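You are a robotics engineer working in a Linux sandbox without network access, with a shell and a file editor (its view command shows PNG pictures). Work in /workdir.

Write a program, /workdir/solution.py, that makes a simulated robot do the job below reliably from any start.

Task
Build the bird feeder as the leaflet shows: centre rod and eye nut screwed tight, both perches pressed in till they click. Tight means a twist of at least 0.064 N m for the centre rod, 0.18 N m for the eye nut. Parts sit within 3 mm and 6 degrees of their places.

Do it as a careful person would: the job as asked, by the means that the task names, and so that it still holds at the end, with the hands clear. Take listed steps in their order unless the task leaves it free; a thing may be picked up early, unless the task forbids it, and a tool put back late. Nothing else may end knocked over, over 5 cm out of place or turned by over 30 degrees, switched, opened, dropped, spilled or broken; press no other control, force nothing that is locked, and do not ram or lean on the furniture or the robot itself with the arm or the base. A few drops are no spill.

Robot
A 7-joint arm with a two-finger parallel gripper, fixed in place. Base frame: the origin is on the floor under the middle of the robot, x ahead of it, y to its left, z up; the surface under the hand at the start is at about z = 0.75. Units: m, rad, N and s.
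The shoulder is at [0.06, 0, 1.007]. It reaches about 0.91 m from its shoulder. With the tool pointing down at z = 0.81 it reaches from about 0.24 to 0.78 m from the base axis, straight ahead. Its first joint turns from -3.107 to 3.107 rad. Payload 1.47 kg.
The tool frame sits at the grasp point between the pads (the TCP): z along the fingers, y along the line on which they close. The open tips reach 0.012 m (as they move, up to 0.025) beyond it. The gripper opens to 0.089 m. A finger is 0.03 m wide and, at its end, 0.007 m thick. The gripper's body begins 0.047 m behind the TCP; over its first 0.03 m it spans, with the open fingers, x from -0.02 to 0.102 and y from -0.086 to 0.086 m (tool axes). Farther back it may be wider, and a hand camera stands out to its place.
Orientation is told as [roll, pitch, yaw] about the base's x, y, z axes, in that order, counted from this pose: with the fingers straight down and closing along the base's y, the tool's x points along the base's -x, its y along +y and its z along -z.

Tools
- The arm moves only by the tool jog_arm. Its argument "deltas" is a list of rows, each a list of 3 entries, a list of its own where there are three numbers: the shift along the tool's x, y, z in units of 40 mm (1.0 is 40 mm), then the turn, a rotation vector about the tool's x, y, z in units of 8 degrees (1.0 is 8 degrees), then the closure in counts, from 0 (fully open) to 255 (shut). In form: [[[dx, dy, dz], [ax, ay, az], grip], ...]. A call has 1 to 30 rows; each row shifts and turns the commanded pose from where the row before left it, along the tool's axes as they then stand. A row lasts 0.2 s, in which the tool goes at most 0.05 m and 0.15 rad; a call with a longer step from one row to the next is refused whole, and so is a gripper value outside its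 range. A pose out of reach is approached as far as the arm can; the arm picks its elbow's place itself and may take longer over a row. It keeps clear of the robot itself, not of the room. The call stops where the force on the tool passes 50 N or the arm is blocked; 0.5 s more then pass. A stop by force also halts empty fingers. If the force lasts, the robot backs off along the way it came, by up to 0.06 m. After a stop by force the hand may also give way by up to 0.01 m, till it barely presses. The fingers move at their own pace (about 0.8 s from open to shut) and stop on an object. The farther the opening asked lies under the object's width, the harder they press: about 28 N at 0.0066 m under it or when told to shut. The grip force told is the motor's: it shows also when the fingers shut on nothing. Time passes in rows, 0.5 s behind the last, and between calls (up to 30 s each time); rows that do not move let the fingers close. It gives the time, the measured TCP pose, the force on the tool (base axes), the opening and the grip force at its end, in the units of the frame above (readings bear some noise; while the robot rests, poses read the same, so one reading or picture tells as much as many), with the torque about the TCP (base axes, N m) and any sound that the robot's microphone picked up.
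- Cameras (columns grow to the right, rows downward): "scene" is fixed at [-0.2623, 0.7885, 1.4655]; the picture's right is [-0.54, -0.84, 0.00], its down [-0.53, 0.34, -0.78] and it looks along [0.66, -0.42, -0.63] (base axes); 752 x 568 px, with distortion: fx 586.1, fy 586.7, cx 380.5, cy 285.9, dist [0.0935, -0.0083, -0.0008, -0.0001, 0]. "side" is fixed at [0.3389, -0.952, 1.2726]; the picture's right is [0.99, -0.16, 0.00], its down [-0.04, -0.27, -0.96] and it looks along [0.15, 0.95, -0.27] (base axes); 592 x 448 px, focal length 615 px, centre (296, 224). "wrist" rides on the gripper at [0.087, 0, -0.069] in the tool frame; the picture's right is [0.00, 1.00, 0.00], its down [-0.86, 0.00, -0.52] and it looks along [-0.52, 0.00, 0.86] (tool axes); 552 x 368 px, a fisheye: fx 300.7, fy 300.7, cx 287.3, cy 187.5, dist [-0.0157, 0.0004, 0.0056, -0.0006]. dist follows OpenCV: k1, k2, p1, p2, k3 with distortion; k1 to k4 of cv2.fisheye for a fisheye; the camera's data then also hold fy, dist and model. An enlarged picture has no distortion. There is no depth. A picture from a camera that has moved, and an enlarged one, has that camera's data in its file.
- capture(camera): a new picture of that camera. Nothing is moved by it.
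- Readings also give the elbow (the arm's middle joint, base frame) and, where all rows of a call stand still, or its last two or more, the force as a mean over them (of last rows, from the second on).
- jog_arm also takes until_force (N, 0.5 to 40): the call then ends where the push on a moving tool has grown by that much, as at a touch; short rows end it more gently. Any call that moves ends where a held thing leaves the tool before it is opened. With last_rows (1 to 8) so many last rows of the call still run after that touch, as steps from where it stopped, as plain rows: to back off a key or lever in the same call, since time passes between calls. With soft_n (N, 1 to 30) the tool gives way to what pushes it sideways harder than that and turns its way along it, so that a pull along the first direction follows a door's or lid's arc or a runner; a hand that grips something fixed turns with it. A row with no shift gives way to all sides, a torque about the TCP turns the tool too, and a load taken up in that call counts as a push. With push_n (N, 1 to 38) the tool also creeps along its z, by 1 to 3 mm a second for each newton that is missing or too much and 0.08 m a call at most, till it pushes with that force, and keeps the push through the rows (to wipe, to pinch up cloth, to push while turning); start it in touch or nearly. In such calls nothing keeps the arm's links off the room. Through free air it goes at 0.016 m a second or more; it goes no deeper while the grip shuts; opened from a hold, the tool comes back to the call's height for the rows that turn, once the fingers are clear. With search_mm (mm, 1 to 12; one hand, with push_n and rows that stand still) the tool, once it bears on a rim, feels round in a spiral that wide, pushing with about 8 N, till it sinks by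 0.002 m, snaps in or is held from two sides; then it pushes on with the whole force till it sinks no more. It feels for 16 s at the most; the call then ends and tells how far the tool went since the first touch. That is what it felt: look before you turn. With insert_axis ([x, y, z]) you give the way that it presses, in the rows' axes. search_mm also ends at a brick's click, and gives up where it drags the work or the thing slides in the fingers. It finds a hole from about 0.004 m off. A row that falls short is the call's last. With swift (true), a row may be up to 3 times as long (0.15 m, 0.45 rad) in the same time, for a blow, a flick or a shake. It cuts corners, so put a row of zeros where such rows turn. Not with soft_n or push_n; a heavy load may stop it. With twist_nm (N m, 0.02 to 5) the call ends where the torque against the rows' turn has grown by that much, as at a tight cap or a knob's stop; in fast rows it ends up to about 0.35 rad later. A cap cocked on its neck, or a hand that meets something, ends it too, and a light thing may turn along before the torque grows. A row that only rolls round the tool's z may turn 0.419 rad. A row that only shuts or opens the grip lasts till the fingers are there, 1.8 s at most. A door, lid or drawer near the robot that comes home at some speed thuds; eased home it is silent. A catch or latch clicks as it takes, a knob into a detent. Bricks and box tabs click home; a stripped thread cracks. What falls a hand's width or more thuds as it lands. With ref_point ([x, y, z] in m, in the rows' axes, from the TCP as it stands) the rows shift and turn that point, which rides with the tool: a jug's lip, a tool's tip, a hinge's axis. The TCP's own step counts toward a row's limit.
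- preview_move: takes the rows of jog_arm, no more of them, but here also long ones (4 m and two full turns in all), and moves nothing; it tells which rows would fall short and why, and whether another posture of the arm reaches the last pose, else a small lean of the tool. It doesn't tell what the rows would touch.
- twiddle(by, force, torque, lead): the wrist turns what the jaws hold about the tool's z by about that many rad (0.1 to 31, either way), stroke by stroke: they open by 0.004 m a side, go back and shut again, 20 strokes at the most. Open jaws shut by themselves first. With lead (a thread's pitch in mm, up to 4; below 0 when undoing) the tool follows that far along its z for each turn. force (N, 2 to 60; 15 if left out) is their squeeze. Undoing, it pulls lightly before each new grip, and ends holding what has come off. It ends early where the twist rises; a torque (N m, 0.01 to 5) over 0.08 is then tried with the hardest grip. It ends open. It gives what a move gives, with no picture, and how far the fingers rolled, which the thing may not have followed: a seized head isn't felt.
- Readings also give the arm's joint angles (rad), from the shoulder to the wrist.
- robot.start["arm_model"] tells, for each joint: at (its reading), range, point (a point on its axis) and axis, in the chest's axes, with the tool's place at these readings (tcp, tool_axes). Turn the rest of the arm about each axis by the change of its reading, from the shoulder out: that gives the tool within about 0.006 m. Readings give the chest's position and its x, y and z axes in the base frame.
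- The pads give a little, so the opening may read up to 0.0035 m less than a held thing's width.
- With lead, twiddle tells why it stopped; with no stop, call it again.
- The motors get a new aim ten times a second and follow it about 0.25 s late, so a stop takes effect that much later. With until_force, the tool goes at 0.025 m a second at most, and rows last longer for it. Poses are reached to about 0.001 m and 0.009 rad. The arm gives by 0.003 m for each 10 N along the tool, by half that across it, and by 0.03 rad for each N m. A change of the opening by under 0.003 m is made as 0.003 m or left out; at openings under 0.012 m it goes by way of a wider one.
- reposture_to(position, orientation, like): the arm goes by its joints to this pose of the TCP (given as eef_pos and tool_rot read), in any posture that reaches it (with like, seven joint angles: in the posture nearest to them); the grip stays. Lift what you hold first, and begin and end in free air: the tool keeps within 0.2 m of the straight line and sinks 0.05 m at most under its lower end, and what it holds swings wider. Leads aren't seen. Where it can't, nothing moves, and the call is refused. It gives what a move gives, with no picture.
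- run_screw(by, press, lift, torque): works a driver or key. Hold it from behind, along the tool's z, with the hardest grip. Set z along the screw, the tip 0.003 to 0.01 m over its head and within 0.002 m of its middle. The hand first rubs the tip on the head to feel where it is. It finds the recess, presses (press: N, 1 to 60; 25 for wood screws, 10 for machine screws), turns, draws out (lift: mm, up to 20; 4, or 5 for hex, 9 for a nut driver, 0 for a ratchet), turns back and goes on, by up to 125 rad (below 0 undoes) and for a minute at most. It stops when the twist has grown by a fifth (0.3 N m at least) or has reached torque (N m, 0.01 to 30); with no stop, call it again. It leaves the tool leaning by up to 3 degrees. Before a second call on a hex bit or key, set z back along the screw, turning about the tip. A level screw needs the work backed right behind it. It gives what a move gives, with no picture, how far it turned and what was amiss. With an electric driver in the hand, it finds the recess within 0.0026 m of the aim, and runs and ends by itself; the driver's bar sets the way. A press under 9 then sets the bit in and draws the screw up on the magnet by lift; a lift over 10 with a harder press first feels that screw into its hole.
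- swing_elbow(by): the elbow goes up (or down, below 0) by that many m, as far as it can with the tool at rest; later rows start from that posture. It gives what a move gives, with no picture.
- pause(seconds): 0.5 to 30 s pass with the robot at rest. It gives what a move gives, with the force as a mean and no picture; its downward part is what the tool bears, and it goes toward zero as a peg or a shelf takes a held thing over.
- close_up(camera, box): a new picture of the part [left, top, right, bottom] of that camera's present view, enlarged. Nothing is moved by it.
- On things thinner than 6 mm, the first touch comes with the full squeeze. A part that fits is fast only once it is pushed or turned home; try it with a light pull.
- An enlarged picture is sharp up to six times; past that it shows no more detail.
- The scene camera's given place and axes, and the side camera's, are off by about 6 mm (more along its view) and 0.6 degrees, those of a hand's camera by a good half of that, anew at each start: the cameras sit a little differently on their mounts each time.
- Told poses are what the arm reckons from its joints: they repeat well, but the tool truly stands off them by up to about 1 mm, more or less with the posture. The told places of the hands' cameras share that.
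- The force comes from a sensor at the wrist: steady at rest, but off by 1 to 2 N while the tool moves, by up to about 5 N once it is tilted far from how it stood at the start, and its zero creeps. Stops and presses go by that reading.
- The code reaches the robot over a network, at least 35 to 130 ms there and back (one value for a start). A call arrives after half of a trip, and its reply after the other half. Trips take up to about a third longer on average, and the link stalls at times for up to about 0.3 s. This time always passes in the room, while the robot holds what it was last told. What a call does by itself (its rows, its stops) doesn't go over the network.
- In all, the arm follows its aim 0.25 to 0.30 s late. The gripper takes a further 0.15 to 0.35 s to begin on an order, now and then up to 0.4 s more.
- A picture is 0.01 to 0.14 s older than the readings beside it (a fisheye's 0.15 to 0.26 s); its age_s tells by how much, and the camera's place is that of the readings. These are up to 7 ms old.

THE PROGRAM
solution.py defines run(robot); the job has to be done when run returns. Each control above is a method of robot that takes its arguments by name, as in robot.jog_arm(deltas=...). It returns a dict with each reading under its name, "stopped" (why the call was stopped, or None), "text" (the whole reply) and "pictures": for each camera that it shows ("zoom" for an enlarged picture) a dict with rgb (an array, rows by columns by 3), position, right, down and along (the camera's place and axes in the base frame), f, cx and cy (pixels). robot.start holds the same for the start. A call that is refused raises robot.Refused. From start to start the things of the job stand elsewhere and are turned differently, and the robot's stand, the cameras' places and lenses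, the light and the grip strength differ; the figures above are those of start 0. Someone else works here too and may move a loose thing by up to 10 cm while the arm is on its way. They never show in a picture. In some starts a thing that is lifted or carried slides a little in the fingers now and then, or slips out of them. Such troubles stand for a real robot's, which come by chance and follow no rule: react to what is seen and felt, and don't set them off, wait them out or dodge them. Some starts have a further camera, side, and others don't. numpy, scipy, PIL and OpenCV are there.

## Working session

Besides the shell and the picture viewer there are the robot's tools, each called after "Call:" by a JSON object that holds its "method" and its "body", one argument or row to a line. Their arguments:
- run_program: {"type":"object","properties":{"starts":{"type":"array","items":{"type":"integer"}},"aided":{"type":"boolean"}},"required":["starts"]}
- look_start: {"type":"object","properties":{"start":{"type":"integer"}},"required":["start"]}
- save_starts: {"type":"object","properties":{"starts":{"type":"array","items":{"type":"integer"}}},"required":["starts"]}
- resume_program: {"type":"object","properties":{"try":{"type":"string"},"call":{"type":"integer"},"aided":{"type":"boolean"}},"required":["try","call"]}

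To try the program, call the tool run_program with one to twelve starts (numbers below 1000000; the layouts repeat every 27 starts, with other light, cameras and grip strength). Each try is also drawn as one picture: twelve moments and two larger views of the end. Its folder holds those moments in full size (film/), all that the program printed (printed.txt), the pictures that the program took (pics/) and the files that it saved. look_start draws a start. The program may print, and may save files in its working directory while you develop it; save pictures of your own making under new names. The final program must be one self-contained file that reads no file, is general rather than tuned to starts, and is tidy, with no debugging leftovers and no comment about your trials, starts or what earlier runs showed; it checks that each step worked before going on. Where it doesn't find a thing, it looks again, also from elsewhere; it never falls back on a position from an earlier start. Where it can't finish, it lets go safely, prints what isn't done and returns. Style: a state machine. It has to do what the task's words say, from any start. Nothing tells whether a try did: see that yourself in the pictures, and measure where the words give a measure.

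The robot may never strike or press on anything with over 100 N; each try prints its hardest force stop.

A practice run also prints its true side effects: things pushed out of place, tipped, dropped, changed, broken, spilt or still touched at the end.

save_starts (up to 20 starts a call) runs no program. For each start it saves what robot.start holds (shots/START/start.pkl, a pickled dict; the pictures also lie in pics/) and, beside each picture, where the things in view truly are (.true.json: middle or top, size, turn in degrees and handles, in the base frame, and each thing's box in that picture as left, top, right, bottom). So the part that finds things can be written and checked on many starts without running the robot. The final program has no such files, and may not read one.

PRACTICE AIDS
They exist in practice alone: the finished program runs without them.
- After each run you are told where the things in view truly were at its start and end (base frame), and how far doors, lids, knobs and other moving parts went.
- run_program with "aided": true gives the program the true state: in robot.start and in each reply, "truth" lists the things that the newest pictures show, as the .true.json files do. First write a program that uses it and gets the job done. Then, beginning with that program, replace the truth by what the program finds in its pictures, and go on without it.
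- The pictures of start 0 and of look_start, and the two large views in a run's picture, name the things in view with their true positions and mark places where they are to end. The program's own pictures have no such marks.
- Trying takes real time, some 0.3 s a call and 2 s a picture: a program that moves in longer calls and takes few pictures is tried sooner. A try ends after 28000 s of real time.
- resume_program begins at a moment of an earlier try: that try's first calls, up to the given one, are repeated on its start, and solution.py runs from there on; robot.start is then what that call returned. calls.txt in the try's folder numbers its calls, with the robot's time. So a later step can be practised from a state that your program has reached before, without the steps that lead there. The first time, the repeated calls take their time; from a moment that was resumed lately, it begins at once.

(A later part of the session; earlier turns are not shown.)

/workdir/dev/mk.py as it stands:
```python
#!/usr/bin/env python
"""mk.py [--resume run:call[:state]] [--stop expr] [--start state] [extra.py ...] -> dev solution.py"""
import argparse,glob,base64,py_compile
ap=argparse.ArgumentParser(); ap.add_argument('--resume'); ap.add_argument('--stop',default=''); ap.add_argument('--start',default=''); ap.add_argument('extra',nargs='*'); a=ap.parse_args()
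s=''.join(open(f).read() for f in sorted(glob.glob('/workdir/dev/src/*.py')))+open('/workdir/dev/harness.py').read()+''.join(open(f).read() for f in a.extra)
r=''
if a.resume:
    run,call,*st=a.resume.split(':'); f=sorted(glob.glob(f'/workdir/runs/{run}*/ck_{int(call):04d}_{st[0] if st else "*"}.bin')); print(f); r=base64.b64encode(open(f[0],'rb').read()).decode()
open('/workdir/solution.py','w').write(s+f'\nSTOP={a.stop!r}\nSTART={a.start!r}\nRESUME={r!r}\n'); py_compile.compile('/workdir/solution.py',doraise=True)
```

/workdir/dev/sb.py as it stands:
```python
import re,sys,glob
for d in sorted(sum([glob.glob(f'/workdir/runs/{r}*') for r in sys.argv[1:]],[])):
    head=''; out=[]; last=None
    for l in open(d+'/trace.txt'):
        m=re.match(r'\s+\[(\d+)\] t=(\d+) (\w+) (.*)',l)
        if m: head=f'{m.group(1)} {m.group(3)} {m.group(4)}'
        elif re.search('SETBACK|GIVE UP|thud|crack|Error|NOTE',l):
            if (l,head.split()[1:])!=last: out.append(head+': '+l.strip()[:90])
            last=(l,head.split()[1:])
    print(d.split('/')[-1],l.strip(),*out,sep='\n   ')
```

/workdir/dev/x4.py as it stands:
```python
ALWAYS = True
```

```bash
cd /workdir/dev; cat src/i_build.py
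```

```text
# ----------------------------------------------------------------------------------------------
# The job, as a state machine: each state does one step, checks it and returns the next state
# ----------------------------------------------------------------------------------------------
class Builder:
    PATIENCE = 16

    def __init__(self, robot):
        self.arm, self.bench = Arm(robot), Bench()
        self.pilot, self.planner = Pilot(self.arm, self.bench), Planner(self.arm, self.bench)
        self.eyes = Eyes(robot, self.arm, self.bench, self.pilot)
        self.views = [View(picture) for picture in robot.start["pictures"].values()]
        self.part = self.plan = self.target = self.trouble = None
        self.tries = self.misses = self.measures = self.strokes = 0
        self.slack = 0.0

    def work(self, state):
        while state:
            on_state(self, state)
            try:
                state = state()
            except Setback as setback:
                trace("SETBACK", setback)
                self.trouble = setback
                self.tries += 1
                state = self.recover if self.tries < self.PATIENCE else self.give_up

    # ---- getting to know the bench ----

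    def find_board(self):
        """Finds the feeder floor in the pictures at hand, else in new ones from all over the table."""
        bench = self.bench
        bench.board = None
        board = find_floor(self.views, bench.level)
        for bearing in rad([0, 45, -45, 90, -90]):
            spot = (450 * np.cos(bearing), 450 * np.sin(bearing), bench.level)
            if board is None and self.eyes.go_to_see(spot, 450, bearing + np.pi, 0):
                board = find_floor([self.eyes.wide()], bench.level)
        if board is None:
            self.views = self.eyes.from_the_room()
            raise Setback("the feeder floor is not to be seen")
        bench.board = board if board[:3, 1] @ board[:3, 3] > 0 else board @ HALF_TURN
        return self.calibrate

    def calibrate(self):
        """Looks at the floor from all round, to learn how the hand camera sits."""
        board, self.views = self.bench.board, []
        way_round = 1 if self.arm.joints[6] < 0 else -1
        for azimuth, slant in rad([(40, 31), (110, 10), (180, 25), (250, 42), (320, 15)]):
            if self.eyes.go_to_see(apply(board, FLOOR_TOP * Z), 330, heading(board[:3, 3]) - way_round * azimuth, slant):
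                self.views.append(self.eyes.close(apply(board, FLOOR.corners), 14))
        self.eyes.calibrate(self.views, height_known=False)
        return self.touch_floor

    def touch_floor(self):
        """Feels the height of the floor with the tips of the shut fingers."""
        arm, bench = self.arm, self.bench
        tools = [bench.board @ shift(x, -50, FLOOR_TOP + tip_depth(0)) @ yaw @ DOWN
                 for x in (92, -92) for yaw in turns_about(Z, 4)]
        tools = [tool for tool in tools if self.pilot.can_stand(raised(tool, 15), 6)]
        if not tools:
            raise Setback("the floor is out of reach")
        tool = min(tools, key=lambda tool: apart(arm.aim, tool)[1])
        arm.closure_for(0)
        self.pilot.travel(raised(tool, 15))
        arm.trim()
        touched = arm.follow([raised(tool, -10)], step=1.2, until_force=2)
        bench.board = raised(bench.board, (arm.pose - tool)[2, 3])
        arm.rise(30)
        miss = self.eyes.calibrate(self.views, height_known=True)
        trace("calibrated", miss, bench.board[:3, 3], deg6(difference(UPRIGHT, self.eyes.correction)))
        if not touched or miss > 0.5:
            raise Setback("the floor is not where it was seen")
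        arm.closure_for(WIDE_OPEN)
        return self.survey

    def overview(self):
        """Pictures of the whole board from above."""
        board, views = self.bench.board, []
        for x in (-330, -110, 110, 330):
            if self.eyes.go_to_see(apply(board, (x, 0, 0)), 380, heading(-board[:3, 1]), 0):
                views.append(self.eyes.close(apply(board, rectangle(x, 10, 0, 480, 480)), 0))
        return views

    def find(self, part, views):
        """Notes where the pictures, or closer looks at what they hint at, show a part. Says whether they do."""
        hunt = Hunt(part.kind, views, self.bench)
        pose = hunt.best()
        for point, _ in hunt.leads() if pose is None else ():
            pose = Hunt(part.kind, self.eyes.look_round(point, part.shape), self.bench).best(point)
            if pose is not None:
                break
        if pose is not None:
            self.bench.note(part, pose)
            trace("found", part.name, part.pose[:3, 3], np.degrees(angle_between(part.pose[:3, 2], Z)))
        return pose is not None

    def survey(self):
        """Sees which way round the board lies, and where the leaflet and the loose parts are."""
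        bench, views = self.bench, self.overview()
        racks = [fit(FITTINGS, board, views, (2, 2, 0.5, 0.1, 0.1, 0.5)) for board in (bench.board, bench.board @ HALF_TURN)]
        trace("racks", [round(float(r.share), 2) for r in racks])
        if racks[1].share > racks[0].share:
            bench.board = bench.board @ HALF_TURN
        self.eyes.calibrate_room()
        bench.leaflet = find_leaflet(views + self.eyes.from_the_room()[:1], bench.board, bench.things())
        trace("leaflet", None if bench.leaflet is None else bench.leaflet[:3, 3])
        for part in sorted(bench.parts, key=lambda part: -np.ptp(part.shape.bounds, axis=0).prod()):
            if part.pose is None:
                self.find(part, views)
        return self.choose

    # ---- fetching a part ----

    def choose(self):
        """Goes on to the next step of the leaflet."""
        part = next((part for part in self.bench.parts if not part.fitted), None)
        if part is None:
            return self.inspect
        self.part, self.plan, self.tries, self.misses, self.strokes = part, None, 0, 0, 0
        return self.search if part.pose is None else self.locate

    def search(self):
        """Looks for the part round where it was last, then over the whole bench."""
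        part, bench = self.part, self.bench
        last, part.pose = part.pose, None
        if last is not None:
            point = apply(bench.board, last[:3, 3] * (1, 1, 0))
            if self.eyes.go_to_see(point, 380, heading(point) + np.pi, 0):
                if self.find(part, [self.eyes.close(ball(point, 190), 0)]):
                    return self.locate
        if self.find(part, self.overview()) or self.find(part, self.eyes.from_the_room()):
            return self.locate
        part.pose = last
        raise Setback("it is not to be seen")

    def locate(self):
        """Takes a close look at where the part is thought to be."""
        part, bench = self.part, self.bench
        pose = bench.pose(part)
        centre = apply(pose, part.shape.centre)
        self.views = self.eyes.look_round(centre, part.shape)
        if part.rack is None and not part.near_place():
            seen = Hunt(part.kind, self.views, bench, part).best(centre, [pose])
        else:
            spread = (3, 3, 4, 3, 3, 3) if part.near_place() else (2.5, 2.5, 0.3, 0.05, 0.05, 1)
            sighting = fit(part.shape, pose, self.views, spread, bench.things(part, BOARD), shift(part.shape.centre))
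            trace(sighting.share)
            seen = sighting.pose if sighting.share > 0.45 else None
        if seen is None:
            raise Lost("it is not where it was")
        show(self.views, part.shape, seen, bench.things(part))
        trace("moved", deg6(difference(pose, seen)), true_at(self, seen))
        bench.note(part, self.mouth_known(seen) if part.kind is CUP else seen)
        if part.sits() and part.fast:
            part.fitted = True
            return self.choose
        return self.press if part.kind is PERCH and part.engaged() else self.take

    def mouth_known(self, pose):
        """A cup's pose with its mouth at the right end."""
        right = facing_mouth(pose, self.views)
        for side in SIDES:
            if right is None:
                views = self.eyes.look_at(apply(pose, CUP.shape.centre), CUP.shape, heading(side * pose[:3, 2]), rad(52), 30)
                right = facing_mouth(pose, self.views + views)
        return pose if right is None else right

    def take(self):
        """Has a last look from just above the part, and grips it."""
        part, bench, arm = self.part, self.bench, self.arm
        self.tries += 1
        if self.tries >= self.PATIENCE:
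            raise Setback("it does not come to its place")
        self.plan = plan = self.planner.plan(part)
        trace("plan", plan.cost, plan.final, apply(plan.grip.pose, (0, 0, tip_depth(plan.grip.width))), plan.grip.pose[:3, 2], np.degrees(apart(plan.grip.skew, UPRIGHT)[1]), plan.put.pose[2, :3])
        self.target, self.measures = inverse(bench.board) @ plan.put.pose, 0
        pose, grip, others = plan.take.pose, plan.grip.skew @ plan.grip.pose, bench.things(part)
        arm.closure_for(plan.take.opening)
        self.pilot.travel(raised(pose @ grip, Planner.HOVER))
        arm.trim()
        view = self.eyes.close(apply(pose, part.shape.corners), 14)
        level = inverse(pose) @ shift(apply(pose, part.shape.centre))
        seen = fit(part.shape, pose, [view], (2, 2, 0.3, 0.2, 0.2, 2), others, level)
        show([view], part.shape, seen.pose, others)
        trace("hover", seen.share, deg6(difference(pose @ level, seen.pose @ level)))
        if seen.share < 0.3:
            raise Setback("it has moved")
        tool = fit(part.shape, pose, [view, *self.views], (1, 1, 0.3, 0.1, 0.1, 1), others, level, search=False).pose @ grip
        stopped = arm.follow([raised(tool, Planner.HOVER - 8), tool], step=5, until_force=5)
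        if stopped and apart(arm.pose, tool)[0] > 2.5:
            raise Setback("the fingers met something")
        arm.set_gap(0)
        trace("gap", arm.gap, arm.force, deg6(difference(tool, arm.pose)), stopped)
        if not self.grips_it():
            raise Setback("the fingers did not get it")
        self.pilot.held = inverse(plan.grip.pose @ motion(difference(tool, arm.pose) * (1, 0, 1, 0, 1, 0)))
        if part.twist and part.engaged():
            return self.screw
        self.pilot.load = part
        arm.rise(25)
        return self.carry

    def grips_it(self):
        width = self.plan.grip.width
        return max(width - 3.5, width / 2) < self.arm.gap < width + 3

    def holding(self):
        return self.pilot.load is not None and self.grips_it()

    def tool_for(self, pose):
        """The tool's pose with the held part at this pose on the board."""
        return self.bench.board @ pose @ inverse(self.pilot.held)

    def tool_at(self, height):
        """The tool's pose with the held part so high over its target."""
        return self.tool_for(raised(self.target, height))

    def height(self):
        """How high the held part is over its target."""
        centre = self.part.shape.centre
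        return (apply(self.arm.pose @ self.pilot.held, centre) - apply(self.bench.board @ self.target, centre))[2]

    def carry(self):
        """Brings the part over its place, or over the spot where it is to be set down for another grip."""
        self.pilot.travel(self.tool_at(self.part.rim + 15 if self.plan.final else 20))
        if not self.holding():
            raise Lost("it slipped out of the fingers")
        return self.line_up if self.plan.final else self.set_down

    def set_down(self):
        self.guide([raised(self.target, -8)], 3, step=2.5)
        self.state("set")
        self.part.pose = self.target
        self.let_go(self.plan.put.opening)
        return self.locate

    def see_floor(self, views, others):
        """Notes where the floor has got to between its fences."""
        floor = fit(FLOOR, self.bench.board, views, (1.5, 1.5, 0.2, 0.05, 0.05, 0.5), others)
        trace("floor", floor.share, floor.length, deg6(difference(self.bench.board, floor.pose)))
        if floor.share > 0.6 and floor.length > 50:
            self.bench.board = floor.pose

    def in_hand(self, *spreads):
        """How all cameras see the part lie between the pads, for each of the spreads."""
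        part, held = self.part, self.pilot.held
        corners = apply(self.arm.pose @ held, part.shape.corners)
        views = [view.reduced(2.5 * np.linalg.norm(corners.mean(0) - view.eye))
                 for view in [self.eyes.close(corners, 16), *self.eyes.from_the_room(corners)]]
        self.views = views
        return [fit(part.shape, self.arm.pose @ held, views, spread, self.bench.things(part, BOARD),
                    inverse(held) @ shift(10 * Z)) for spread in spreads]

    def line_up(self):
        """Looks at the floor, and whether the part has slid in the fingers."""
        part, bench, arm = self.part, self.bench, self.arm
        arm.trim()
        self.see_floor([self.eyes.close(apply(bench.board, FLOOR.corners), 5)],
                       [*bench.things(part, FLOOR, BOARD), (part.shape, arm.pose @ self.pilot.held)])
        still, slid = self.in_hand((0.9, 0.6, 0.9, 0.3, 0.7, 0.3), (6, 0.6, 6, 0.3, 6, 0.3))
        trace("in hand", still.share, slid.share, true_at(self, arm.pose @ self.pilot.held))
        if self.measures < 2 and slid.share > still.share + 0.05 or ALWAYS and not self.measures:
            return self.measure
        return {GABLE: self.tilt_in, TROUGH: self.tilt_in, CUP: self.tilt_in, PANE: self.slide_in}.get(part.kind, self.lower)

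    def measure(self):
        """Holds the part up to the fixed cameras, to see how it lies in the fingers now."""
        self.measures += 1
        self.eyes.show_to_room()
        still, slid = self.in_hand((1, 0.6, 1, 0.3, 1, 0.3), (8, 0.6, 8, 0.3, 10, 0.3))
        show(self.views, self.part.shape, slid.pose, self.bench.things(self.part, BOARD))
        trace("measure", still.share, slid.share, slid.length, *[deg6(difference(UPRIGHT, inverse(self.arm.pose) @ s.pose @ inverse(self.pilot.held))) for s in (still, slid)])
        if slid.share > max(still.share + 0.03, 0.5):
            trace("NOTE slid")
            self.pilot.held = inverse(self.arm.pose) @ slid.pose
        return self.carry

    # ---- putting it in ----

    def state(self, tag):
        trace(tag, self.height(), deg6(difference(self.bench.board @ shift(self.target[:3, 3]), self.arm.pose @ self.pilot.held @ inverse(self.target) @ shift(self.target[:3, 3]))),
              self.arm.force, self.arm.gap, (self.arm.reply["stopped"] or "")[:20])

    def guide(self, poses, force, step=4.0):
        """Takes the held part through poses on the board. Says whether it met less than this force."""
        return not self.arm.follow([self.tool_for(pose) for pose in poses], step, 0.04, until_force=force)

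    def tilt_in(self):
        """Sets one corner into its slot, slides it against the walls, and rights the part on the way down."""
        part, target = self.part, self.target
        half, tilt, inside = {GABLE: ((6, 30), (8, 3.5), (2.6, 3.5)),
                              TROUGH: ((62, 3), (2, 12), (3.5, 2.2)),
                              CUP: ((17, 0), (8, 0), (3.2, 0))}[part.kind]
        inside = np.multiply(inside, (1, 1.35, 0.7)[self.misses % 3])
        hand = apply(inverse(self.bench.board), self.tool_for(target)[:3, 3])
        sides = np.where(np.abs(target[:2, 3]) > 1, np.sign(target[:2, 3]), np.copysign(1, hand[:2])) * np.sign(half)
        corner = target[:3, 3] + np.append(sides * half, part.rim)
        lean = np.cross(Z, np.append(sides * rad(tilt), 0))

        def pose(inward, depth, share):
            return shift(-np.append(sides * inward, depth)) @ about(corner, share * lean) @ raised(target, part.rim)

        self.guide([pose(inside, -6, 1)], 6, step=8)
        for stage, force in (((inside, 2, 1), 6), ((-1.3, 2.8, 1), 10), ((-1, 3.8, 0), 10)):
            self.guide([pose(*stage)], force)
            self.state("stage")
        for force in (6, 12):
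            if 1.5 < self.height() < part.rim - 2.5 or force == 6:
                self.guide([raised(target, 2), raised(target, -0.5)], force)
                self.state("down")
        if self.height() > part.rim - 4:
            raise Setback("it does not go in")
        return self.release

    def slide_in(self):
        """Hooks one end of a pane into its groove, then the other, each from the low side of the gable's slope."""
        target = self.target
        side = np.sign(target[1, 3])
        end = np.copysign(1, apply(inverse(self.bench.board), self.tool_for(target)[:3, 3])[0])
        higher = (0, 1, -1)[self.misses % 3]

        def pose(along, first, second):
            first, second = (np.array([x * 53.5, side * out, GROOVE_LIP - target[2, 3] + up + higher])
                             for x, (out, up) in ((end, first), (-end, second)))
            tilt = turn(np.cross(end * X, unit(first - second)))
            foot = target[:3, 3]
            return shift(foot + first + end * along * X) @ tilt @ shift(-foot - end * 53.5 * X) @ target

        for stage in ((-1.5, (3, 5), (3, 13)), (-1.5, (3, 0.6), (3, 8.6)), (-1.5, (-1, 0.6), (-1, 8.6)),
                      (-1.5, (-0.8, -3), (-0.8, 5)), (1.4, (0, -3), (3, 5)), (1.4, (0, -3.5), (3, 0.6)),
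                      (1.4, (0, -3.5), (-1, 0.6)), (1.2, (0, -5), (-0.8, -4)), (0, (0, -9), (0, -9))):
            if not self.guide([pose(*stage)], 4):
                self.state(str(stage))
                raise Setback("it does not go in")
        self.guide([raised(target, -1)], 5)
        self.state("down")
        if self.height() > 9:
            raise Setback("it does not go in")
        return self.release

    def lower(self):
        """Lowers a part straight, and feels for the way where it meets a rim."""
        part, arm = self.part, self.arm
        for twist in rad([0, 0.5, -1, 1.5, -2]):
            arm.follow([raised(arm.aim, -self.height() - 1.5)], step=4, until_force=5)
            self.state("down")
            if self.height() < 3:
                return self.centre_grip if part.twist else self.release
            if self.height() > part.rim + 3:
                break
            arm.follow([about(apply(arm.aim @ self.pilot.held, (0, 0, 0)), twist * Z) @ arm.aim])
            arm.feel_for_hole(3)
            self.state("felt")
        raise Setback("it does not go in")

    def centre_grip(self):
        """Takes a new grip on a part that stands on its thread, if it has slid off the axis of the hand."""
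        arm = self.arm
        tool = arm.aim @ self.pilot.held @ self.plan.grip.pose
        self.bench.note(self.part, arm.pose @ self.pilot.held)
        self.pilot.load = None
        if np.dot(apart(arm.aim, tool), (1, 40)) > 2:
            arm.set_gap(self.plan.take.opening)
            arm.move(tool, step=3)
            arm.set_gap(0)
            self.pilot.held = inverse(self.plan.grip.pose)
        return self.screw

    def twist_on(self, angle, **options):
        """Turns the held part on its thread. Says whether the twist stopped it."""
        arm = self.arm
        stopped = arm.follow([arm.aim @ shift(0, 0, share * angle / (2 * np.pi)) @ turn(Z * share * angle)
                              for share in (0.5, 1)], swing=0.2, **options)
        self.bench.note(self.part, arm.pose @ self.pilot.held)
        return stopped

    def grip_anew(self):
        """Lets go, takes the wrist half a turn back, and grips again at the height that the thread has reached."""
        arm = self.arm
        arm.set_gap(20 if self.part.kind is ROD else 44)
        self.slack = arm.twist
        back = raised(arm.aim, max(-self.height() - self.part.release - 1, 0))
        arm.move(*[back @ turn(-Z * np.pi * share) for share in (0.5, 1)], swing=0.4)
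        arm.set_gap(0)
        if not self.grips_it():
            raise Setback("the fingers did not get it")

    def screw(self):
        """Turns the part by half turns, with a new grip after each, till it resists."""
        while self.strokes < 36:
            self.strokes += 1
            if self.arm.joints[6] > 1.0:
                self.grip_anew()
            stopped = self.twist_on(min(1.5 - self.arm.joints[6], np.pi), twist_nm=0.04 + 0.35 * self.part.twist)
            if stopped or self.strokes < 3: self.state(f"stroke {self.strokes} {self.arm.joints[6]} {self.arm.reply['moment']}")
            if stopped:
                return self.tighten
        self.strokes = 0
        raise Setback("it does not come tight")

    def tighten(self):
        """Turns on in small steps till the twist is well over what is asked."""
        part, arm = self.part, self.arm
        log = []
        for step in range(30):
            if arm.joints[6] > 2.4:
                self.grip_anew()
            self.twist_on(0.1)
            first = self.slack - arm.twist
            arm.rest(1)
            lasting = self.slack - arm.twist
            log.append((round(first * 100), round(lasting * 100)))
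            if lasting > 1.25 * part.twist + 0.01 or first > 2 * part.twist + 0.01:
                trace("twist", self.slack, log)
                part.fast = True
                part.place = shift(part.place[:3, 3]) @ turn(Z * heading(part.pose[:3, 0]))
                return self.release
            if step > 1 and first < 0.035 + 0.1 * part.twist:
                break
        trace("NOTE not tight yet", self.slack, log)
        return self.screw

    def let_go(self, opening):
        self.arm.set_gap(opening)
        self.pilot.load = None
        self.arm.rise(30)

    def release(self):
        part = self.part
        part.pose = raised(part.place, part.release * (part.kind is PERCH))
        self.let_go(self.plan.put.opening)
        return self.press if part.kind is PERCH else self.check

    def press(self):
        """Presses a perch into its clips with the tips of the shut fingers, harder each time, till it clicks."""
        part, arm = self.part, self.arm
        tool = self.planner.press(part)
        arm.closure_for(0)
        self.pilot.travel(raised(tool, 18))
        arm.trim()
        for force in (12, 20, 28, 35, 40):
            if not arm.follow([raised(tool, 8), raised(tool, -3 - 0.6 * force)][force > 12:], step=1.5, until_force=force):
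                raise Setback("it is not in its clips")
            height = (arm.pose - tool)[2, 3]
            trace("press", force, height, deg6(difference(tool, arm.pose)), arm.force, arm.snapped)
            if height < 1.6 and (arm.snapped or force == 40):
                arm.snapped, part.fast, part.pose = False, True, part.place
                arm.rise(30)
                arm.closure_for(WIDE_OPEN)
                return self.check
        raise Setback("it does not click")

    def check(self):
        """Looks, from more sides if need be, whether the part sits in its place."""
        part, bench, self.views = self.part, self.bench, []
        centre = apply(bench.board @ part.place, part.shape.centre)
        inward = heading(bench.board[:3, :3] @ -part.place[:3, 3]) if part.place[:2, 3].any() else heading(centre)
        pivot = shift(part.shape.centre)
        for veer, slant in rad([(-40, 45), (40, 45), (0, 10), (100, 35)]):
            views = self.eyes.look_at(centre, part.shape, inward + veer, slant, 30)
            if views and not self.views:
                views += self.eyes.from_the_room(apply(bench.board @ part.place, part.shape.corners))
            self.views += views
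            seen = fit(part.shape, bench.board @ part.place, self.views, (1, 1, 5, 3, 3, 1), bench.things(part, FLOOR), pivot)
            bench.note(part, seen.pose)
            trace("check", len(self.views), seen.share, seen.length, deg6(difference(part.place @ pivot, part.pose @ pivot)), true_at(self, bench.board @ part.place))
            if seen.share > 0.55 and seen.length > 30 and part.sits():
                show(self.views, part.shape, seen.pose, bench.things(part, FLOOR))
                if part.kind is CUP:
                    bench.note(part, self.mouth_known(seen.pose))
                part.fitted = part.sits()
                break
        if not part.fitted:
            raise Setback("it does not sit in its place")
        part.pose = part.place
        return self.choose

    # ---- trouble, and the end ----

    def recover(self):
        """Gets the hand clear after a setback, and picks the step to go on with."""
        arm, pilot, part = self.arm, self.pilot, self.part
        if self.holding():
            self.misses += 1
            arm.rise(np.clip(part.rim + 15 - self.height(), 5, 160))
            if part.rack is None and self.misses % 3 == 0:
                self.turn_back()
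                return self.carry
            return self.measure
        if pilot.load is not None:
            self.bench.note(part, arm.pose @ pilot.held)
            self.trouble = Lost(self.trouble)
        self.let_go(max(arm.gap, self.plan.take.opening if self.plan else WIDE_OPEN))
        if part is None:
            return self.find_board
        return self.search if part.pose is None or isinstance(self.trouble, Lost) else self.locate

    def turn_back(self):
        """Changes the plan, so that the part goes back to where it was taken from."""
        self.plan = self.plan._replace(put=self.plan.take, final=False)
        self.target = inverse(self.bench.board) @ self.plan.take.pose

    def give_up(self):
        """Puts back what is in the fingers, and lets go."""
        trace("GIVE UP")
        if self.holding():
            with contextlib.suppress(Setback):
                self.arm.rise(40)
                self.turn_back()
                self.carry()
            with contextlib.suppress(Setback):
                self.arm.follow([raised(self.arm.aim, -self.height() - 8)], step=3, until_force=3)
        with contextlib.suppress(Setback):
            self.let_go(max(self.arm.gap, self.plan.take.opening if self.plan else WIDE_OPEN))
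        print(f"Stopped at the {self.part.name if self.part else 'feeder floor'}: {self.trouble}.")
        return self.report

    def inspect(self):
        """Has a last look at the feeder from above, and goes back to a part that has left its place."""
        bench, views = self.bench, []
        for azimuth in rad([60, 120]):
            if self.eyes.go_to_see(apply(bench.board, 50 * Z), 380, heading(bench.board[:3, 0]) + azimuth, rad(25)):
                views.append(self.eyes.close(apply(bench.board, ball(50 * Z, 150)), 0))
        self.see_floor(views, bench.things(FLOOR, BOARD))
        for part in bench.parts:
            seen = fit(part.shape, bench.pose(part), views, (1, 1, 1, 1, 1, 1), bench.things(part, FLOOR))
            trace("inspect", part.name, seen.share, seen.length)
            if seen.length > 40 and seen.share < 0.3 and not part.doubted:
                part.fitted, part.doubted = False, True
        return self.report if all(part.fitted for part in bench.parts) else self.choose

    def report(self):
        missing = [part.name for part in self.bench.parts if not part.fitted]
        print(f"Not done: {', '.join(missing)}." if missing else "The bird feeder is built.")


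def run(robot):
    builder = Builder(robot)
    builder.work(builder.find_board)
```

```bash
cd /workdir/dev; cat t8.py; timeout 500 python t8.py 9 19 2>&1 | tail -50
```

```text
from core import *
class R: pass
def setup(i):
    r=R(); r.start=startof(i); arm=Arm(r); b=Bench(); b.board=trueboard(i); used=[]
    for p in b.parts:
        if p.pose is None:
            t=[x for x in truth(i) if p.name.split()[-1] in x['name'] and x['centre'] not in used][0]; used.append(t['centre'])
            T=turn(Z*rad(t['yaw']))
            if t['tilt']>60: T=T@(turn(X*rad(t['tilt'])) if p.kind is NUT else turn(Y*rad(t['tilt'])))
            T[:3,3]=np.array(t['centre'])*1000-T[:3,:3]@p.shape.centre; b.note(p,T)
    sv=View(r.start['pictures']['scene']); sv.pose=b.board@inverse(fit(FLOOR,b.board,[sv],(14,14,8,.5,.5,.7)).pose)@sv.pose
    f=f'/tmp/leaf{i}.npy'
    if not os.path.exists(f): np.save(f,find_leaflet([sv],b.board,b.things()))
    b.leaflet=np.load(f)
    return arm,b
def desc(b,plan):
    g=plan.grip.pose; tip=apply(g,(0,0,tip_depth(plan.grip.width)))
    return f'cost {plan.cost:.2f} tip {tip.round(0)} z {g[:3,2].round(2)} camup {g[2,0]:.1f} take {plan.take.cost:.2f}/{plan.take.opening} put {plan.put.cost:.2f} final {plan.final}'
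if __name__=='__main__':
  for i in map(int,sys.argv[1:]):
    arm,b=setup(i); pl=Planner(arm,b)
    for p in b.parts:
        t=time.time()
        try:
            for k in range(4):
                plan=pl.plan(p)
                if p.kind in (CUP,NUT,ROOF,WEDGE) or plan.cost>4: print(i,p.name,desc(b,plan),round(time.time()-t,1))
                if plan.final: break
                b.note(p,plan.put.pose)
        except Setback as e: print(i,p.name,e,round(time.time()-t,1))
        p.pose=p.place
9 seed wedge cost 3.71 tip [15.  0. 13.] z [-0.42  0.   -0.91] camup -0.4 take 1.25/52 put 1.96 final True 0.9
9 first seed cup cost 8.35 tip [-5.  0. 26.] z [-0.88  0.   -0.47] camup 0.9 take 2.09/44 put 5.96 final True 0.9
9 second seed cup cost 0.31 tip [ 0.  0. 14.] z [ 0.  0. -1.] camup 0.0 take 0.00/50 put 0.31 final True 0.2
9 roof cost 0.40 tip [ 0.  0. 42.] z [ 0.  0. -1.] camup 0.0 take 0.28/32 put 0.11 final True 0.1
9 eye nut cost 8.58 tip [ 0. -7. 19.] z [ 0.    0.67 -0.74] camup -0.7 take 4.33/49 put 2.44 final False 0.8
9 eye nut cost 0.00 tip [ 0.  0. 19.] z [ 0.  0. -1.] camup 0.0 take 0.00/22 put 0.00 final True 0.8
19 seed wedge cost 3.71 tip [15.  0. 13.] z [-0.42  0.   -0.91] camup -0.4 take 1.26/52 put 1.96 final True 0.5
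19 first seed cup cost 0.31 tip [ 0.  0. 14.] z [ 0.  0. -1.] camup 0.0 take 0.00/50 put 0.31 final True 0.2
19 second seed cup cost 0.31 tip [ 0.  0. 14.] z [ 0.  0. -1.] camup 0.0 take 0.00/50 put 0.31 final True 0.1
19 roof cost 0.37 tip [ 0.  0. 42.] z [ 0.  0. -1.] camup 0.0 take 0.26/32 put 0.11 final True 0.0
19 eye nut cost 1.27 tip [ 0.  3. -3.] z [ 0.  1. -0.] camup 1.0 take 0.75/34 put 0.51 final False 4.6
19 eye nut cost 8.45 tip [ 0. -7. 19.] z [ 0.    0.67 -0.74] camup -0.7 take 4.21/49 put 2.44 final False 5.3
19 eye nut cost 0.00 tip [ 0.  0. 19.] z [ 0.  0. -1.] camup 0.0 take 0.00/22 put 0.00 final True 5.3
```

```bash
cd /workdir/dev; ./mk.py x4.py
```

```text
(no output)
```

Call:
{"method": "run_program", "body": {
  "starts": [4,7,9,15,19,24],
  "aided": true
}}

```text
start 4: the program ran to its end; ended at 1752 s after 1044 calls; force stops 0; side effects: none; picture: runs/022_start4/film.png
truly, at the start (base frame, m): seed wedge middle [0.175, 0.488, 0.78], turned -67.0 degrees; gable wall middle [0.23, 0.619, 0.82], turned -45.0 degrees; clear pane middle [0.324, 0.656, 0.796], turned -45.0 degrees; trough board middle [0.59, 0.081, 0.78], turned -45.0 degrees; seed cup middle [0.405, 0.234, 0.778], turned -13.0 degrees; gable wall middle [0.286, 0.562, 0.82], turned 135.0 degrees; clear pane middle [0.352, 0.684, 0.796], turned -45.0 degrees; trough board middle [0.619, 0.11, 0.78], turned -45.0 degrees; seed cup middle [0.593, -0.012, 0.766], turned -43.0 degrees; feeder roof middle [0.805, 0.22, 0.79], turned -114.0 degrees; centre rod middle [0.276, 0.438, 0.835], turned -45.0 degrees; perch middle [0.661, 0.138, 0.775], turned -45.0 degrees; perch middle [0.687, 0.163, 0.775], turned -45.0 degrees; eye nut middle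 [0.416, 0.622, 0.769], turned -146.0 degrees; feeder floor middle [0.474, 0.389, 0.778], turned -45.0 degrees; feeder project board middle [0.47, 0.385, 0.764], turned -45.0 degrees
truly, at the end (base frame, m): seed wedge middle [0.473, 0.388, 0.786], turned -45.0 degrees; gable wall middle [0.433, 0.428, 0.822], turned -45.0 degrees; clear pane middle [0.497, 0.412, 0.824], turned 135.0 degrees; trough board middle [0.432, 0.347, 0.782], turned -45.0 degrees; seed cup middle [0.407, 0.453, 0.784], turned -59.0 degrees; gable wall middle [0.513, 0.348, 0.822], turned 135.0 degrees; clear pane middle [0.448, 0.364, 0.824], turned -45.0 degrees; trough board middle [0.515, 0.43, 0.782], turned 135.0 degrees; seed cup middle [0.54, 0.321, 0.784], turned -71.0 degrees; feeder roof middle [0.474, 0.387, 0.872], turned 135.0 degrees; centre rod middle [0.473, 0.388, 0.842], turned -45.0 degrees; perch middle [0.414, 0.329, 0.793], turned 135.0 degrees; perch middle [0.533, 0.447, 0.793], turned 135.0 degrees; eye nut middle [0.473, 0.388, 0.925], turned 89.0 degrees; feeder floor middle [0.473, 0.388, 0.778], turned -45.0 degrees; feeder project board middle [0.47, 0.385, 0.764], turned -45.0 degrees
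The bird feeder is built.

start 7: the program ran to its end; ended at 1195 s after 754 calls; force stops 0; side effects: none; picture: runs/022_start7/film.png
truly, at the start (base frame, m): seed wedge middle [0.28, 0.4, 0.78], turned 68.0 degrees; gable wall middle [0.194, 0.513, 0.82], turned -45.0 degrees; clear pane middle [0.289, 0.55, 0.796], turned -45.0 degrees; trough board middle [0.555, -0.025, 0.78], turned -45.0 degrees; seed cup middle [0.61, 0.313, 0.778], turned 93.0 degrees; gable wall middle [0.251, 0.456, 0.82], turned 135.0 degrees; clear pane middle [0.317, 0.578, 0.796], turned -45.0 degrees; trough board middle [0.583, 0.004, 0.78], turned -45.0 degrees; seed cup middle [0.527, 0.388, 0.778], turned 60.0 degrees; feeder roof middle [0.691, 0.153, 0.79], turned -45.0 degrees; centre rod middle [0.24, 0.332, 0.835], turned -45.0 degrees; perch middle [0.626, 0.032, 0.775], turned -45.0 degrees; perch middle [0.651, 0.057, 0.775], turned -45.0 degrees; eye nut middle [0.201, 0.303, 0.769], turned 28.0 degrees; feeder floor middle [0.438, 0.283, 0.778], turned -45.0 degrees; feeder project board middle [0.435, 0.279, 0.764], turned -45.0 degrees
truly, at the end (base frame, m): seed wedge middle [0.28, 0.4, 0.78], turned 68.0 degrees; gable wall middle [0.194, 0.513, 0.82], turned -45.0 degrees; clear pane middle [0.289, 0.55, 0.796], turned -45.0 degrees; trough board middle [0.555, -0.025, 0.78], turned -45.0 degrees; seed cup middle [0.61, 0.313, 0.778], turned 93.0 degrees; gable wall middle [0.251, 0.456, 0.82], turned 135.0 degrees; clear pane middle [0.317, 0.578, 0.796], turned -45.0 degrees; trough board middle [0.583, 0.004, 0.78], turned -45.0 degrees; seed cup middle [0.527, 0.388, 0.778], turned 60.0 degrees; feeder roof middle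 [0.691, 0.153, 0.79], turned -45.0 degrees; centre rod middle [0.422, 0.302, 0.786], turned -156.0 degrees; perch middle [0.626, 0.032, 0.775], turned -45.0 degrees; perch middle [0.651, 0.057, 0.775], turned -45.0 degrees; eye nut middle [0.201, 0.303, 0.769], turned 28.0 degrees; feeder floor middle [0.438, 0.284, 0.778], turned -45.0 degrees; feeder project board middle [0.435, 0.279, 0.764], turned -45.0 degrees
Stopped at the centre rod: it is not where it was.
Not done: centre rod, seed wedge, first gable wall, second gable wall, first pane, second pane, first trough board, second trough board, first seed cup, second seed cup, first perch, second perch, roof, eye nut.

start 9: the program ran to its end; ended at 1456 s after 944 calls; force stops 0; side effects: none; picture: runs/022_start9/film.png
truly, at the start (base frame, m): seed wedge middle [0.182, 0.395, 0.78], turned -60.0 degrees; gable wall middle [0.088, 0.689, 0.82], turned -45.0 degrees; clear pane middle [0.182, 0.727, 0.796], turned -45.0 degrees; trough board middle [0.449, 0.152, 0.78], turned -45.0 degrees; seed cup middle [0.221, 0.283, 0.766], turned -40.0 degrees; gable wall middle [0.145, 0.633, 0.82], turned 135.0 degrees; clear pane middle [0.211, 0.755, 0.796], turned -45.0 degrees; trough board middle [0.477, 0.18, 0.78], turned -45.0 degrees; seed cup middle [0.513, 0.403, 0.778], turned 56.0 degrees; feeder roof middle [0.672, 0.344, 0.784], turned -55.0 degrees; centre rod middle [0.134, 0.509, 0.835], turned -45.0 degrees; perch middle [0.52, 0.209, 0.775], turned -45.0 degrees; perch middle [0.545, 0.234, 0.775], turned -45.0 degrees; eye nut middle [0.081, 0.503, 0.769], turned -62.0 degrees; feeder floor middle [0.332, 0.46, 0.778], turned -45.0 degrees; feeder project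 board middle [0.329, 0.456, 0.764], turned -45.0 degrees
truly, at the end (base frame, m): seed wedge middle [0.332, 0.461, 0.786], turned -45.0 degrees; gable wall middle [0.293, 0.501, 0.822], turned -45.0 degrees; clear pane middle [0.357, 0.486, 0.824], turned -45.0 degrees; trough board middle [0.291, 0.419, 0.782], turned -45.0 degrees; seed cup middle [0.399, 0.396, 0.784], turned 180.0 degrees; gable wall middle [0.372, 0.421, 0.822], turned 135.0 degrees; clear pane middle [0.309, 0.437, 0.824], turned -45.0 degrees; trough board middle [0.374, 0.503, 0.782], turned -45.0 degrees; seed cup middle [0.515, 0.406, 0.778], turned 53.0 degrees; feeder roof middle [0.672, 0.344, 0.784], turned -55.0 degrees; centre rod middle [0.332, 0.461, 0.842], turned -60.0 degrees; perch middle [0.52, 0.209, 0.775], turned -45.0 degrees; perch middle [0.545, 0.234, 0.775], turned -45.0 degrees; eye nut middle [0.081, 0.503, 0.769], turned -62.0 degrees; feeder floor middle [0.332, 0.461, 0.778], turned -45.0 degrees; feeder project board middle [0.329, 0.456, 0.764], turned -45.0 degrees
Stopped at the second seed cup: it does not go in.
Not done: second seed cup, first perch, second perch, roof, eye nut.

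start 15: the program ran to its end; ended at 1328 s after 874 calls; force stops 0; side effects: none; picture: runs/022_start15/film.png
truly, at the start (base frame, m): seed wedge middle [0.081, 0.585, 0.779], turned 131.0 degrees; gable wall middle [0.159, 0.548, 0.82], turned -45.0 degrees; clear pane middle [0.253, 0.585, 0.796], turned -45.0 degrees; trough board middle [0.52, 0.011, 0.78], turned -45.0 degrees; seed cup middle [0.605, 0.303, 0.778], turned 124.0 degrees; gable wall middle [0.216, 0.491, 0.82], turned 135.0 degrees; clear pane middle [0.281, 0.614, 0.796], turned -45.0 degrees; trough board middle [0.548, 0.039, 0.78], turned -45.0 degrees; seed cup middle [0.437, 0.13, 0.778], turned -42.0 degrees; feeder roof middle [0.689, 0.213, 0.784], turned 138.0 degrees; centre rod middle [0.205, 0.368, 0.835], turned -45.0 degrees; perch middle [0.59, 0.067, 0.775], turned -45.0 degrees; perch middle [0.616, 0.093, 0.775], turned -45.0 degrees; eye nut middle [0.436, 0.525, 0.76], turned -127.0 degrees; feeder floor middle [0.403, 0.318, 0.778], turned -45.0 degrees; feeder project board middle [0.4, 0.315, 0.764], turned -45.0 degrees
truly, at the end (base frame, m): seed wedge middle [0.404, 0.318, 0.786], turned -45.0 degrees; gable wall middle [0.364, 0.357, 0.822], turned -44.0 degrees; clear pane middle [0.427, 0.343, 0.824], turned -45.0 degrees; trough board middle [0.52, 0.011, 0.78], turned -45.0 degrees; seed cup middle [0.605, 0.303, 0.778], turned 124.0 degrees; gable wall middle [0.444, 0.278, 0.822], turned 135.0 degrees; clear pane middle [0.318, 0.203, 0.77], turned 164.0 degrees; trough board middle [0.548, 0.039, 0.78], turned -45.0 degrees; seed cup middle [0.437, 0.13, 0.778], turned -42.0 degrees; feeder roof middle [0.689, 0.213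, 0.784], turned 138.0 degrees; centre rod middle [0.404, 0.318, 0.842], turned -58.0 degrees; perch middle [0.591, 0.067, 0.775], turned -45.0 degrees; perch middle [0.616, 0.093, 0.775], turned -45.0 degrees; eye nut middle [0.436, 0.526, 0.76], turned -128.0 degrees; feeder floor middle [0.404, 0.318, 0.778], turned -45.0 degrees; feeder project board middle [0.4, 0.315, 0.764], turned -45.0 degrees
Stopped at the second pane: it is not where it was.
Not done: second pane, first trough board, second trough board, first seed cup, second seed cup, first perch, second perch, roof, eye nut.

start 19: the program ran to its end; ended at 1785 s after 1079 calls; force stops 0; side effects: none; picture: runs/022_start19/film.png
truly, at the start (base frame, m): seed wedge middle [0.051, 0.512, 0.78], turned 149.0 degrees; gable wall middle [0.159, 0.548, 0.82], turned -45.0 degrees; clear pane middle [0.253, 0.585, 0.796], turned -45.0 degrees; trough board middle [0.52, 0.011, 0.78], turned -45.0 degrees; seed cup middle [0.217, 0.31, 0.778], turned 55.0 degrees; gable wall middle [0.216, 0.491, 0.82], turned 135.0 degrees; clear pane middle [0.281, 0.614, 0.796], turned -45.0 degrees; trough board middle [0.548, 0.039, 0.78], turned -45.0 degrees; seed cup middle [0.327, 0.165, 0.778], turned -21.0 degrees; feeder roof middle [0.741, 0.164, 0.788], turned -71.0 degrees; centre rod middle [0.205, 0.368, 0.835], turned -45.0 degrees; perch middle [0.59, 0.067, 0.775], turned -45.0 degrees; perch middle [0.616, 0.093, 0.775], turned -45.0 degrees; eye nut middle [0.423, 0.511, 0.768], turned 151.0 degrees; feeder floor middle [0.403, 0.318, 0.778], turned -45.0 degrees; feeder project board middle [0.4, 0.315, 0.764], turned -45.0 degrees
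truly, at the end (base frame, m): seed wedge middle [0.403, 0.316, 0.786], turned 135.0 degrees; gable wall middle [0.363, 0.357, 0.822], turned -45.0 degrees; clear pane middle [0.427, 0.342, 0.824], turned -45.0 degrees; trough board middle [0.361, 0.275, 0.782], turned -45.0 degrees; seed cup middle [0.47, 0.25, 0.784], turned 0.0 degrees; gable wall middle [0.443, 0.277, 0.822], turned 135.0 degrees; clear pane middle [0.38, 0.293, 0.824], turned -45.0 degrees; trough board middle [0.445, 0.359, 0.782], turned -45.0 degrees; seed cup middle [0.337, 0.384, 0.784], turned 67.0 degrees; feeder roof middle [0.403, 0.317, 0.872], turned 135.0 degrees; centre rod middle [0.403, 0.317, 0.842], turned -46.0 degrees; perch middle [0.344, 0.258, 0.793], turned -45.0 degrees; perch middle [0.463, 0.376, 0.793], turned -45.0 degrees; eye nut middle [0.403, 0.317, 0.925], turned -99.0 degrees; feeder floor middle [0.403, 0.317, 0.778], turned -45.0 degrees; feeder project board middle [0.399, 0.314, 0.764], turned -45.0 degrees
The bird feeder is built.

start 24: the program ran to its end; ended at 1490 s after 940 calls; force stops 0; side effects: none; picture: runs/022_start24/film.png
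truly, at the start (base frame, m): seed wedge middle [0.464, 0.523, 0.78], turned -61.0 degrees; gable wall middle [0.194, 0.583, 0.82], turned -45.0 degrees; clear pane middle [0.289, 0.621, 0.796], turned -45.0 degrees; trough board middle [0.555, 0.046, 0.78], turned -45.0 degrees; seed cup middle [0.486, 0.112, 0.778], turned -146.0 degrees; gable wall middle [0.251, 0.527, 0.82], turned 135.0 degrees; clear pane middle [0.317, 0.649, 0.796], turned -45.0 degrees; trough board middle [0.583, 0.074, 0.78], turned -45.0 degrees; seed cup middle [0.326, 0.257, 0.778], turned 150.0 degrees; feeder roof middle [0.742, 0.199, 0.788], turned 135.0 degrees; centre rod middle [0.24, 0.403, 0.835], turned -45.0 degrees; perch middle [0.626, 0.103, 0.775], turned -45.0 degrees; perch middle [0.651, 0.128, 0.775], turned -45.0 degrees; eye nut middle [0.265, 0.465, 0.769], turned -174.0 degrees; feeder floor middle [0.438, 0.354, 0.778], turned -45.0 degrees; feeder project board middle [0.435, 0.35, 0.764], turned -45.0 degrees
truly, at the end (base frame, m): seed wedge middle [0.437, 0.353, 0.786], turned -45.0 degrees; gable wall middle [0.397, 0.393, 0.822], turned -45.0 degrees; clear pane middle [0.46, 0.378, 0.824], turned -45.0 degrees; trough board middle [0.395, 0.312, 0.782], turned -45.0 degrees; seed cup middle [0.37, 0.42, 0.784], turned 32.0 degrees; gable wall middle [0.477, 0.314, 0.822], turned 135.0 degrees; clear pane middle [0.412, 0.33, 0.824], turned -45.0 degrees; trough board middle [0.478, 0.395, 0.782], turned -45.0 degrees; seed cup middle [0.503, 0.287, 0.784], turned -49.0 degrees; feeder roof middle [0.436, 0.354, 0.872], turned -45.0 degrees; centre rod middle [0.437, 0.353, 0.842], turned -59.0 degrees; perch middle [0.377, 0.294, 0.793], turned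 -45.0 degrees; perch middle [0.496, 0.413, 0.793], turned -45.0 degrees; eye nut middle [0.437, 0.353, 0.925], turned -169.0 degrees; feeder floor middle [0.437, 0.353, 0.778], turned -45.0 degrees; feeder project board middle [0.435, 0.35, 0.764], turned -45.0 degrees
The bird feeder is built.
```

```bash
cd /workdir/dev; python sb.py 022
```

```text
022_start15
   end 1327.80
   358 slide_in first pane: SETBACK it does not go in
   367 measure first pane: NOTE slid
   437 slide_in second pane: SETBACK it does not go in
   449 search second pane: SETBACK it is not to be seen
   686 slide_in second pane: SETBACK it does not go in
   718 measure second pane: heard: thud
   718 measure second pane: SETBACK it slipped out of the fingers
   732 locate second pane: SETBACK it is not where it was
   872 give_up second pane: GIVE UP
022_start19
   end 1784.60
   575 check second seed cup: SETBACK it does not sit in its place
022_start24
   end 1489.70
   224 measure first gable wall: NOTE slid
   471 measure second trough board: NOTE slid
   541 check first seed cup: SETBACK it does not sit in its place
022_start4
   end 1752.20
   248 measure second gable wall: NOTE slid
   516 carry first seed cup: heard: thud
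   516 carry first seed cup: SETBACK it slipped out of the fingers
   629 measure first perch: NOTE slid
022_start7
   end 1195.10
   83 lower centre rod: SETBACK it does not go in
   102 measure centre rod: SETBACK it slipped out of the fingers
   110 locate centre rod: SETBACK it is not where it was
   120 search centre rod: SETBACK it is not to be seen
   225 locate centre rod: SETBACK it is not where it was
   314 search centre rod: SETBACK it is not to be seen
   407 locate centre rod: SETBACK it is not where it was
   483 search centre rod: SETBACK it is not to be seen
   581 locate centre rod: SETBACK it is not where it was
   589 search centre rod: SETBACK it is not to be seen
   686 locate centre rod: SETBACK it is not where it was
   751 give_up centre rod: GIVE UP
022_start9
   end 1455.70
   622 tilt_in second seed cup: SETBACK it does not go in
   933 give_up second seed cup: GIVE UP
```

```bash
cd /workdir/runs; sed -n 1,75p 022_start7/trace.txt | cut -c1-200
```

```text
    [0] t=0 find_board 
    [0] t=0 calibrate 
    [17] t=26 touch_floor 
    calibrated 0.08 [438.19 283.67 761.88] [ 2.87  3.42 -3.03 -0.01 -0.11  0.11]
    [22] t=37 survey 
    racks [0.65, 0.5]
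    room scene 0.95 46.00 [ 8.96  6.64 -6.47 -0.05 -0.12 -0.08]
    room side 0.97 363.39 [ 5.56 -1.17  4.46 -0.03  0.04 -0.12]
    leaflet [  2.26 217.4   -8.59]
    hunt 2 [0.97, 0.97, 0.12, 0.12, 0.97, 0.97, 0.12, 0.93, 0.93, 0.12] 0.96
    found roof [269.83  86.99  -0.03] 0.09
    hunt 2 [0.52, 0.21, 0.3, 0.34, 0.52, 0.32, 0.29, 0.28, 0.27, 0.19, 0.21, 0.15, 0.1, 0.05, 0.52, 0.52, 0.23, 0.51, 0.51, 0.51] 0.84
    found seed wedge [-194.53  -28.47    0.46] 0.06
    hunt 6 [0.78, 0.78, 0.77, 0.75, 0.77, 0.74, 0.78, 0.78, 0.46, 0.42, 0.79, 0.77, 0.78, 0.81, 0.79, 0.81] 0.88
    found first seed cup [ 99.44 144.29   1.65] 2.41
    hunt 4 [0.77, 0.75, 0.77, 0.74, 0.46, 0.42, 0.43, 0.45, -0.02, 0.0, 0.74, 0.74, 0.77, 0.73, 0.71, 0.76] 0.87
    found second seed cup [-11.74 137.82   0.16] 0.07
    hunt 3 [0.34, 0.28, 0.18, 0.17, 0.11, 0.02, 0.01, -0.03, -0.01, -0.13, -0.13, -0.05, -0.09, -0.13, 0.35, 0.28, 0.12, 0.4, 0.27, 0.19] 0.81
    found eye nut [-203.32 -146.18   14.75] 105.92
    [45] t=64 choose 
    [45] t=64 locate centre rod
    0.86
    moved [ 0.34  0.01  0.3  -0.   -0.    0.  ] TRUE [-0.1 -0.1 -0.3] tilt 0/0
    [54] t=94 take centre rod
    plan 0.00 True [ 0.  0. 80.] [ 0.  0. -1.] 0.00 [-0. -0.  1.]
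    hover 0.74 [ 0.24 -0.02 -0.09  0.06 -0.1   0.01]
    gap 11.60 [ 0.24 -0.36  0.07] [ 0.37 -0.08 -0.34  0.21 -0.29  0.32] None
    [60] t=105 carry centre rod
    [64] t=124 line_up centre rod
    floor 0.98 390.13 [ 0.23 -0.03 -0.02 -0.01  0.02  0.04]
    in hand 0.70 0.69 TRUE [  0.3   1.  -18.3] tilt 0/0
    [69] t=126 measure centre rod
    measure 0.72 0.72 191.24 [-0.37  0.42 -0.35 -0.01 -0.12 -0.  ] [-0.42  0.42 -0.36 -0.01 -0.07 -0.  ]
    [75] t=140 carry centre rod
    [78] t=154 line_up centre rod
    floor 0.98 390.10 [ 0.1   0.22  0.11 -0.    0.02 -0.03]
    in hand 0.68 0.67 TRUE [  0.5   0.6 -18.4] tilt 0/0
    [83] t=155 lower centre rod
    down 17.77 [ 0.02 -0.82 17.77 -0.24 -0.3  -0.1 ] [-0.2 -0.7  0.4] 11.60 stopped in row 4: th
    SETBACK it does not go in
    [84] t=157 recover centre rod
    [85] t=158 measure centre rod
    measure 0.69 0.69 191.24 [-0.19  0.24 -0.29 -0.18  0.06  0.  ] [-0.28  0.23 -0.34 -0.18  0.13  0.  ]
    [92] t=170 carry centre rod
    [95] t=184 line_up centre rod
    floor 0.98 391.16 [-0.31 -0.06  0.13  0.    0.01  0.02]
    in hand 0.67 0.67 TRUE [  0.    0.7 -17.5] tilt 0/0
    [100] t=186 lower centre rod
    down 17.74 [-0.11  0.04 17.74 -0.12 -0.3   0.16] [ 0.  -0.5  0.1] 11.60 stopped in row 4: th
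    SETBACK it does not go in
    [101] t=188 recover centre rod
    [102] t=189 measure centre rod
    SETBACK it slipped out of the fingers
    [104] t=198 recover centre rod
    [106] t=201 search centre rod
    hunt 5 [0.07, 0.0, 0.01, 0.02, -0.18, 0.1, 0.01, 0.01, 0.11, 0.07, 0.03] 0.51
    found centre rod [  20.14 -210.61  -13.02] 3.15
    [110] t=209 locate centre rod
    0.28
    SETBACK it is not where it was
    [118] t=221 recover centre rod
    [120] t=223 search centre rod
    hunt 1 [0.0, 0.0, 0.0] 0.00
    hunt 2 [-0.0, -0.09, 0.0, -0.0, 0.0, -0.0] 0.34
    hunt 8 [0.0, 0.0, 0.0, 0.02, -0.0, -0.15, 0.02, 0.0, 0.0, 0.07, 0.0, 0.0] 0.38
    hunt 4 [0.0, 0.06, 0.03, -0.0, 0.0, 0.02, 0.05, 0.0, 0.05, 0.06] 0.37
    hunt 2 [0.05, 0.05, 0.05, 0.05, 0.05, 0.04] 0.17
    hunt 4 [0.04, 0.01, -0.0, 0.0, 0.02, 0.01, -0.0, 0.08, 0.01, 0.01] 0.32
    hunt 3 [0.04, -0.0, -0.06, 0.04, -0.01, -0.08, 0.05, 0.02, -0.05] 0.50
    hunt 4 [0.06, 0.0, -0.03, -0.01, 0.05, 0.0, -0.01, 0.09, 0.0, 0.05] 0.31
    hunt 2 [0.0, -0.0, 0.0, -0.0, 0.0, -0.0] 0.00
    hunt 2 [-0.1, -0.07, -0.09, -0.11, -0.08, -0.12] 0.13
    hunt 2 [0.0, -0.07, 0.0, -0.03, -0.0, -0.05] 0.06
    hunt 2 [-0.12, -0.14, -0.15, -0.13, -0.08, -0.13] 0.26
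    hunt 2 [0.0, -0.0, 0.0, -0.0, 0.0, -0.0] 0.00
```

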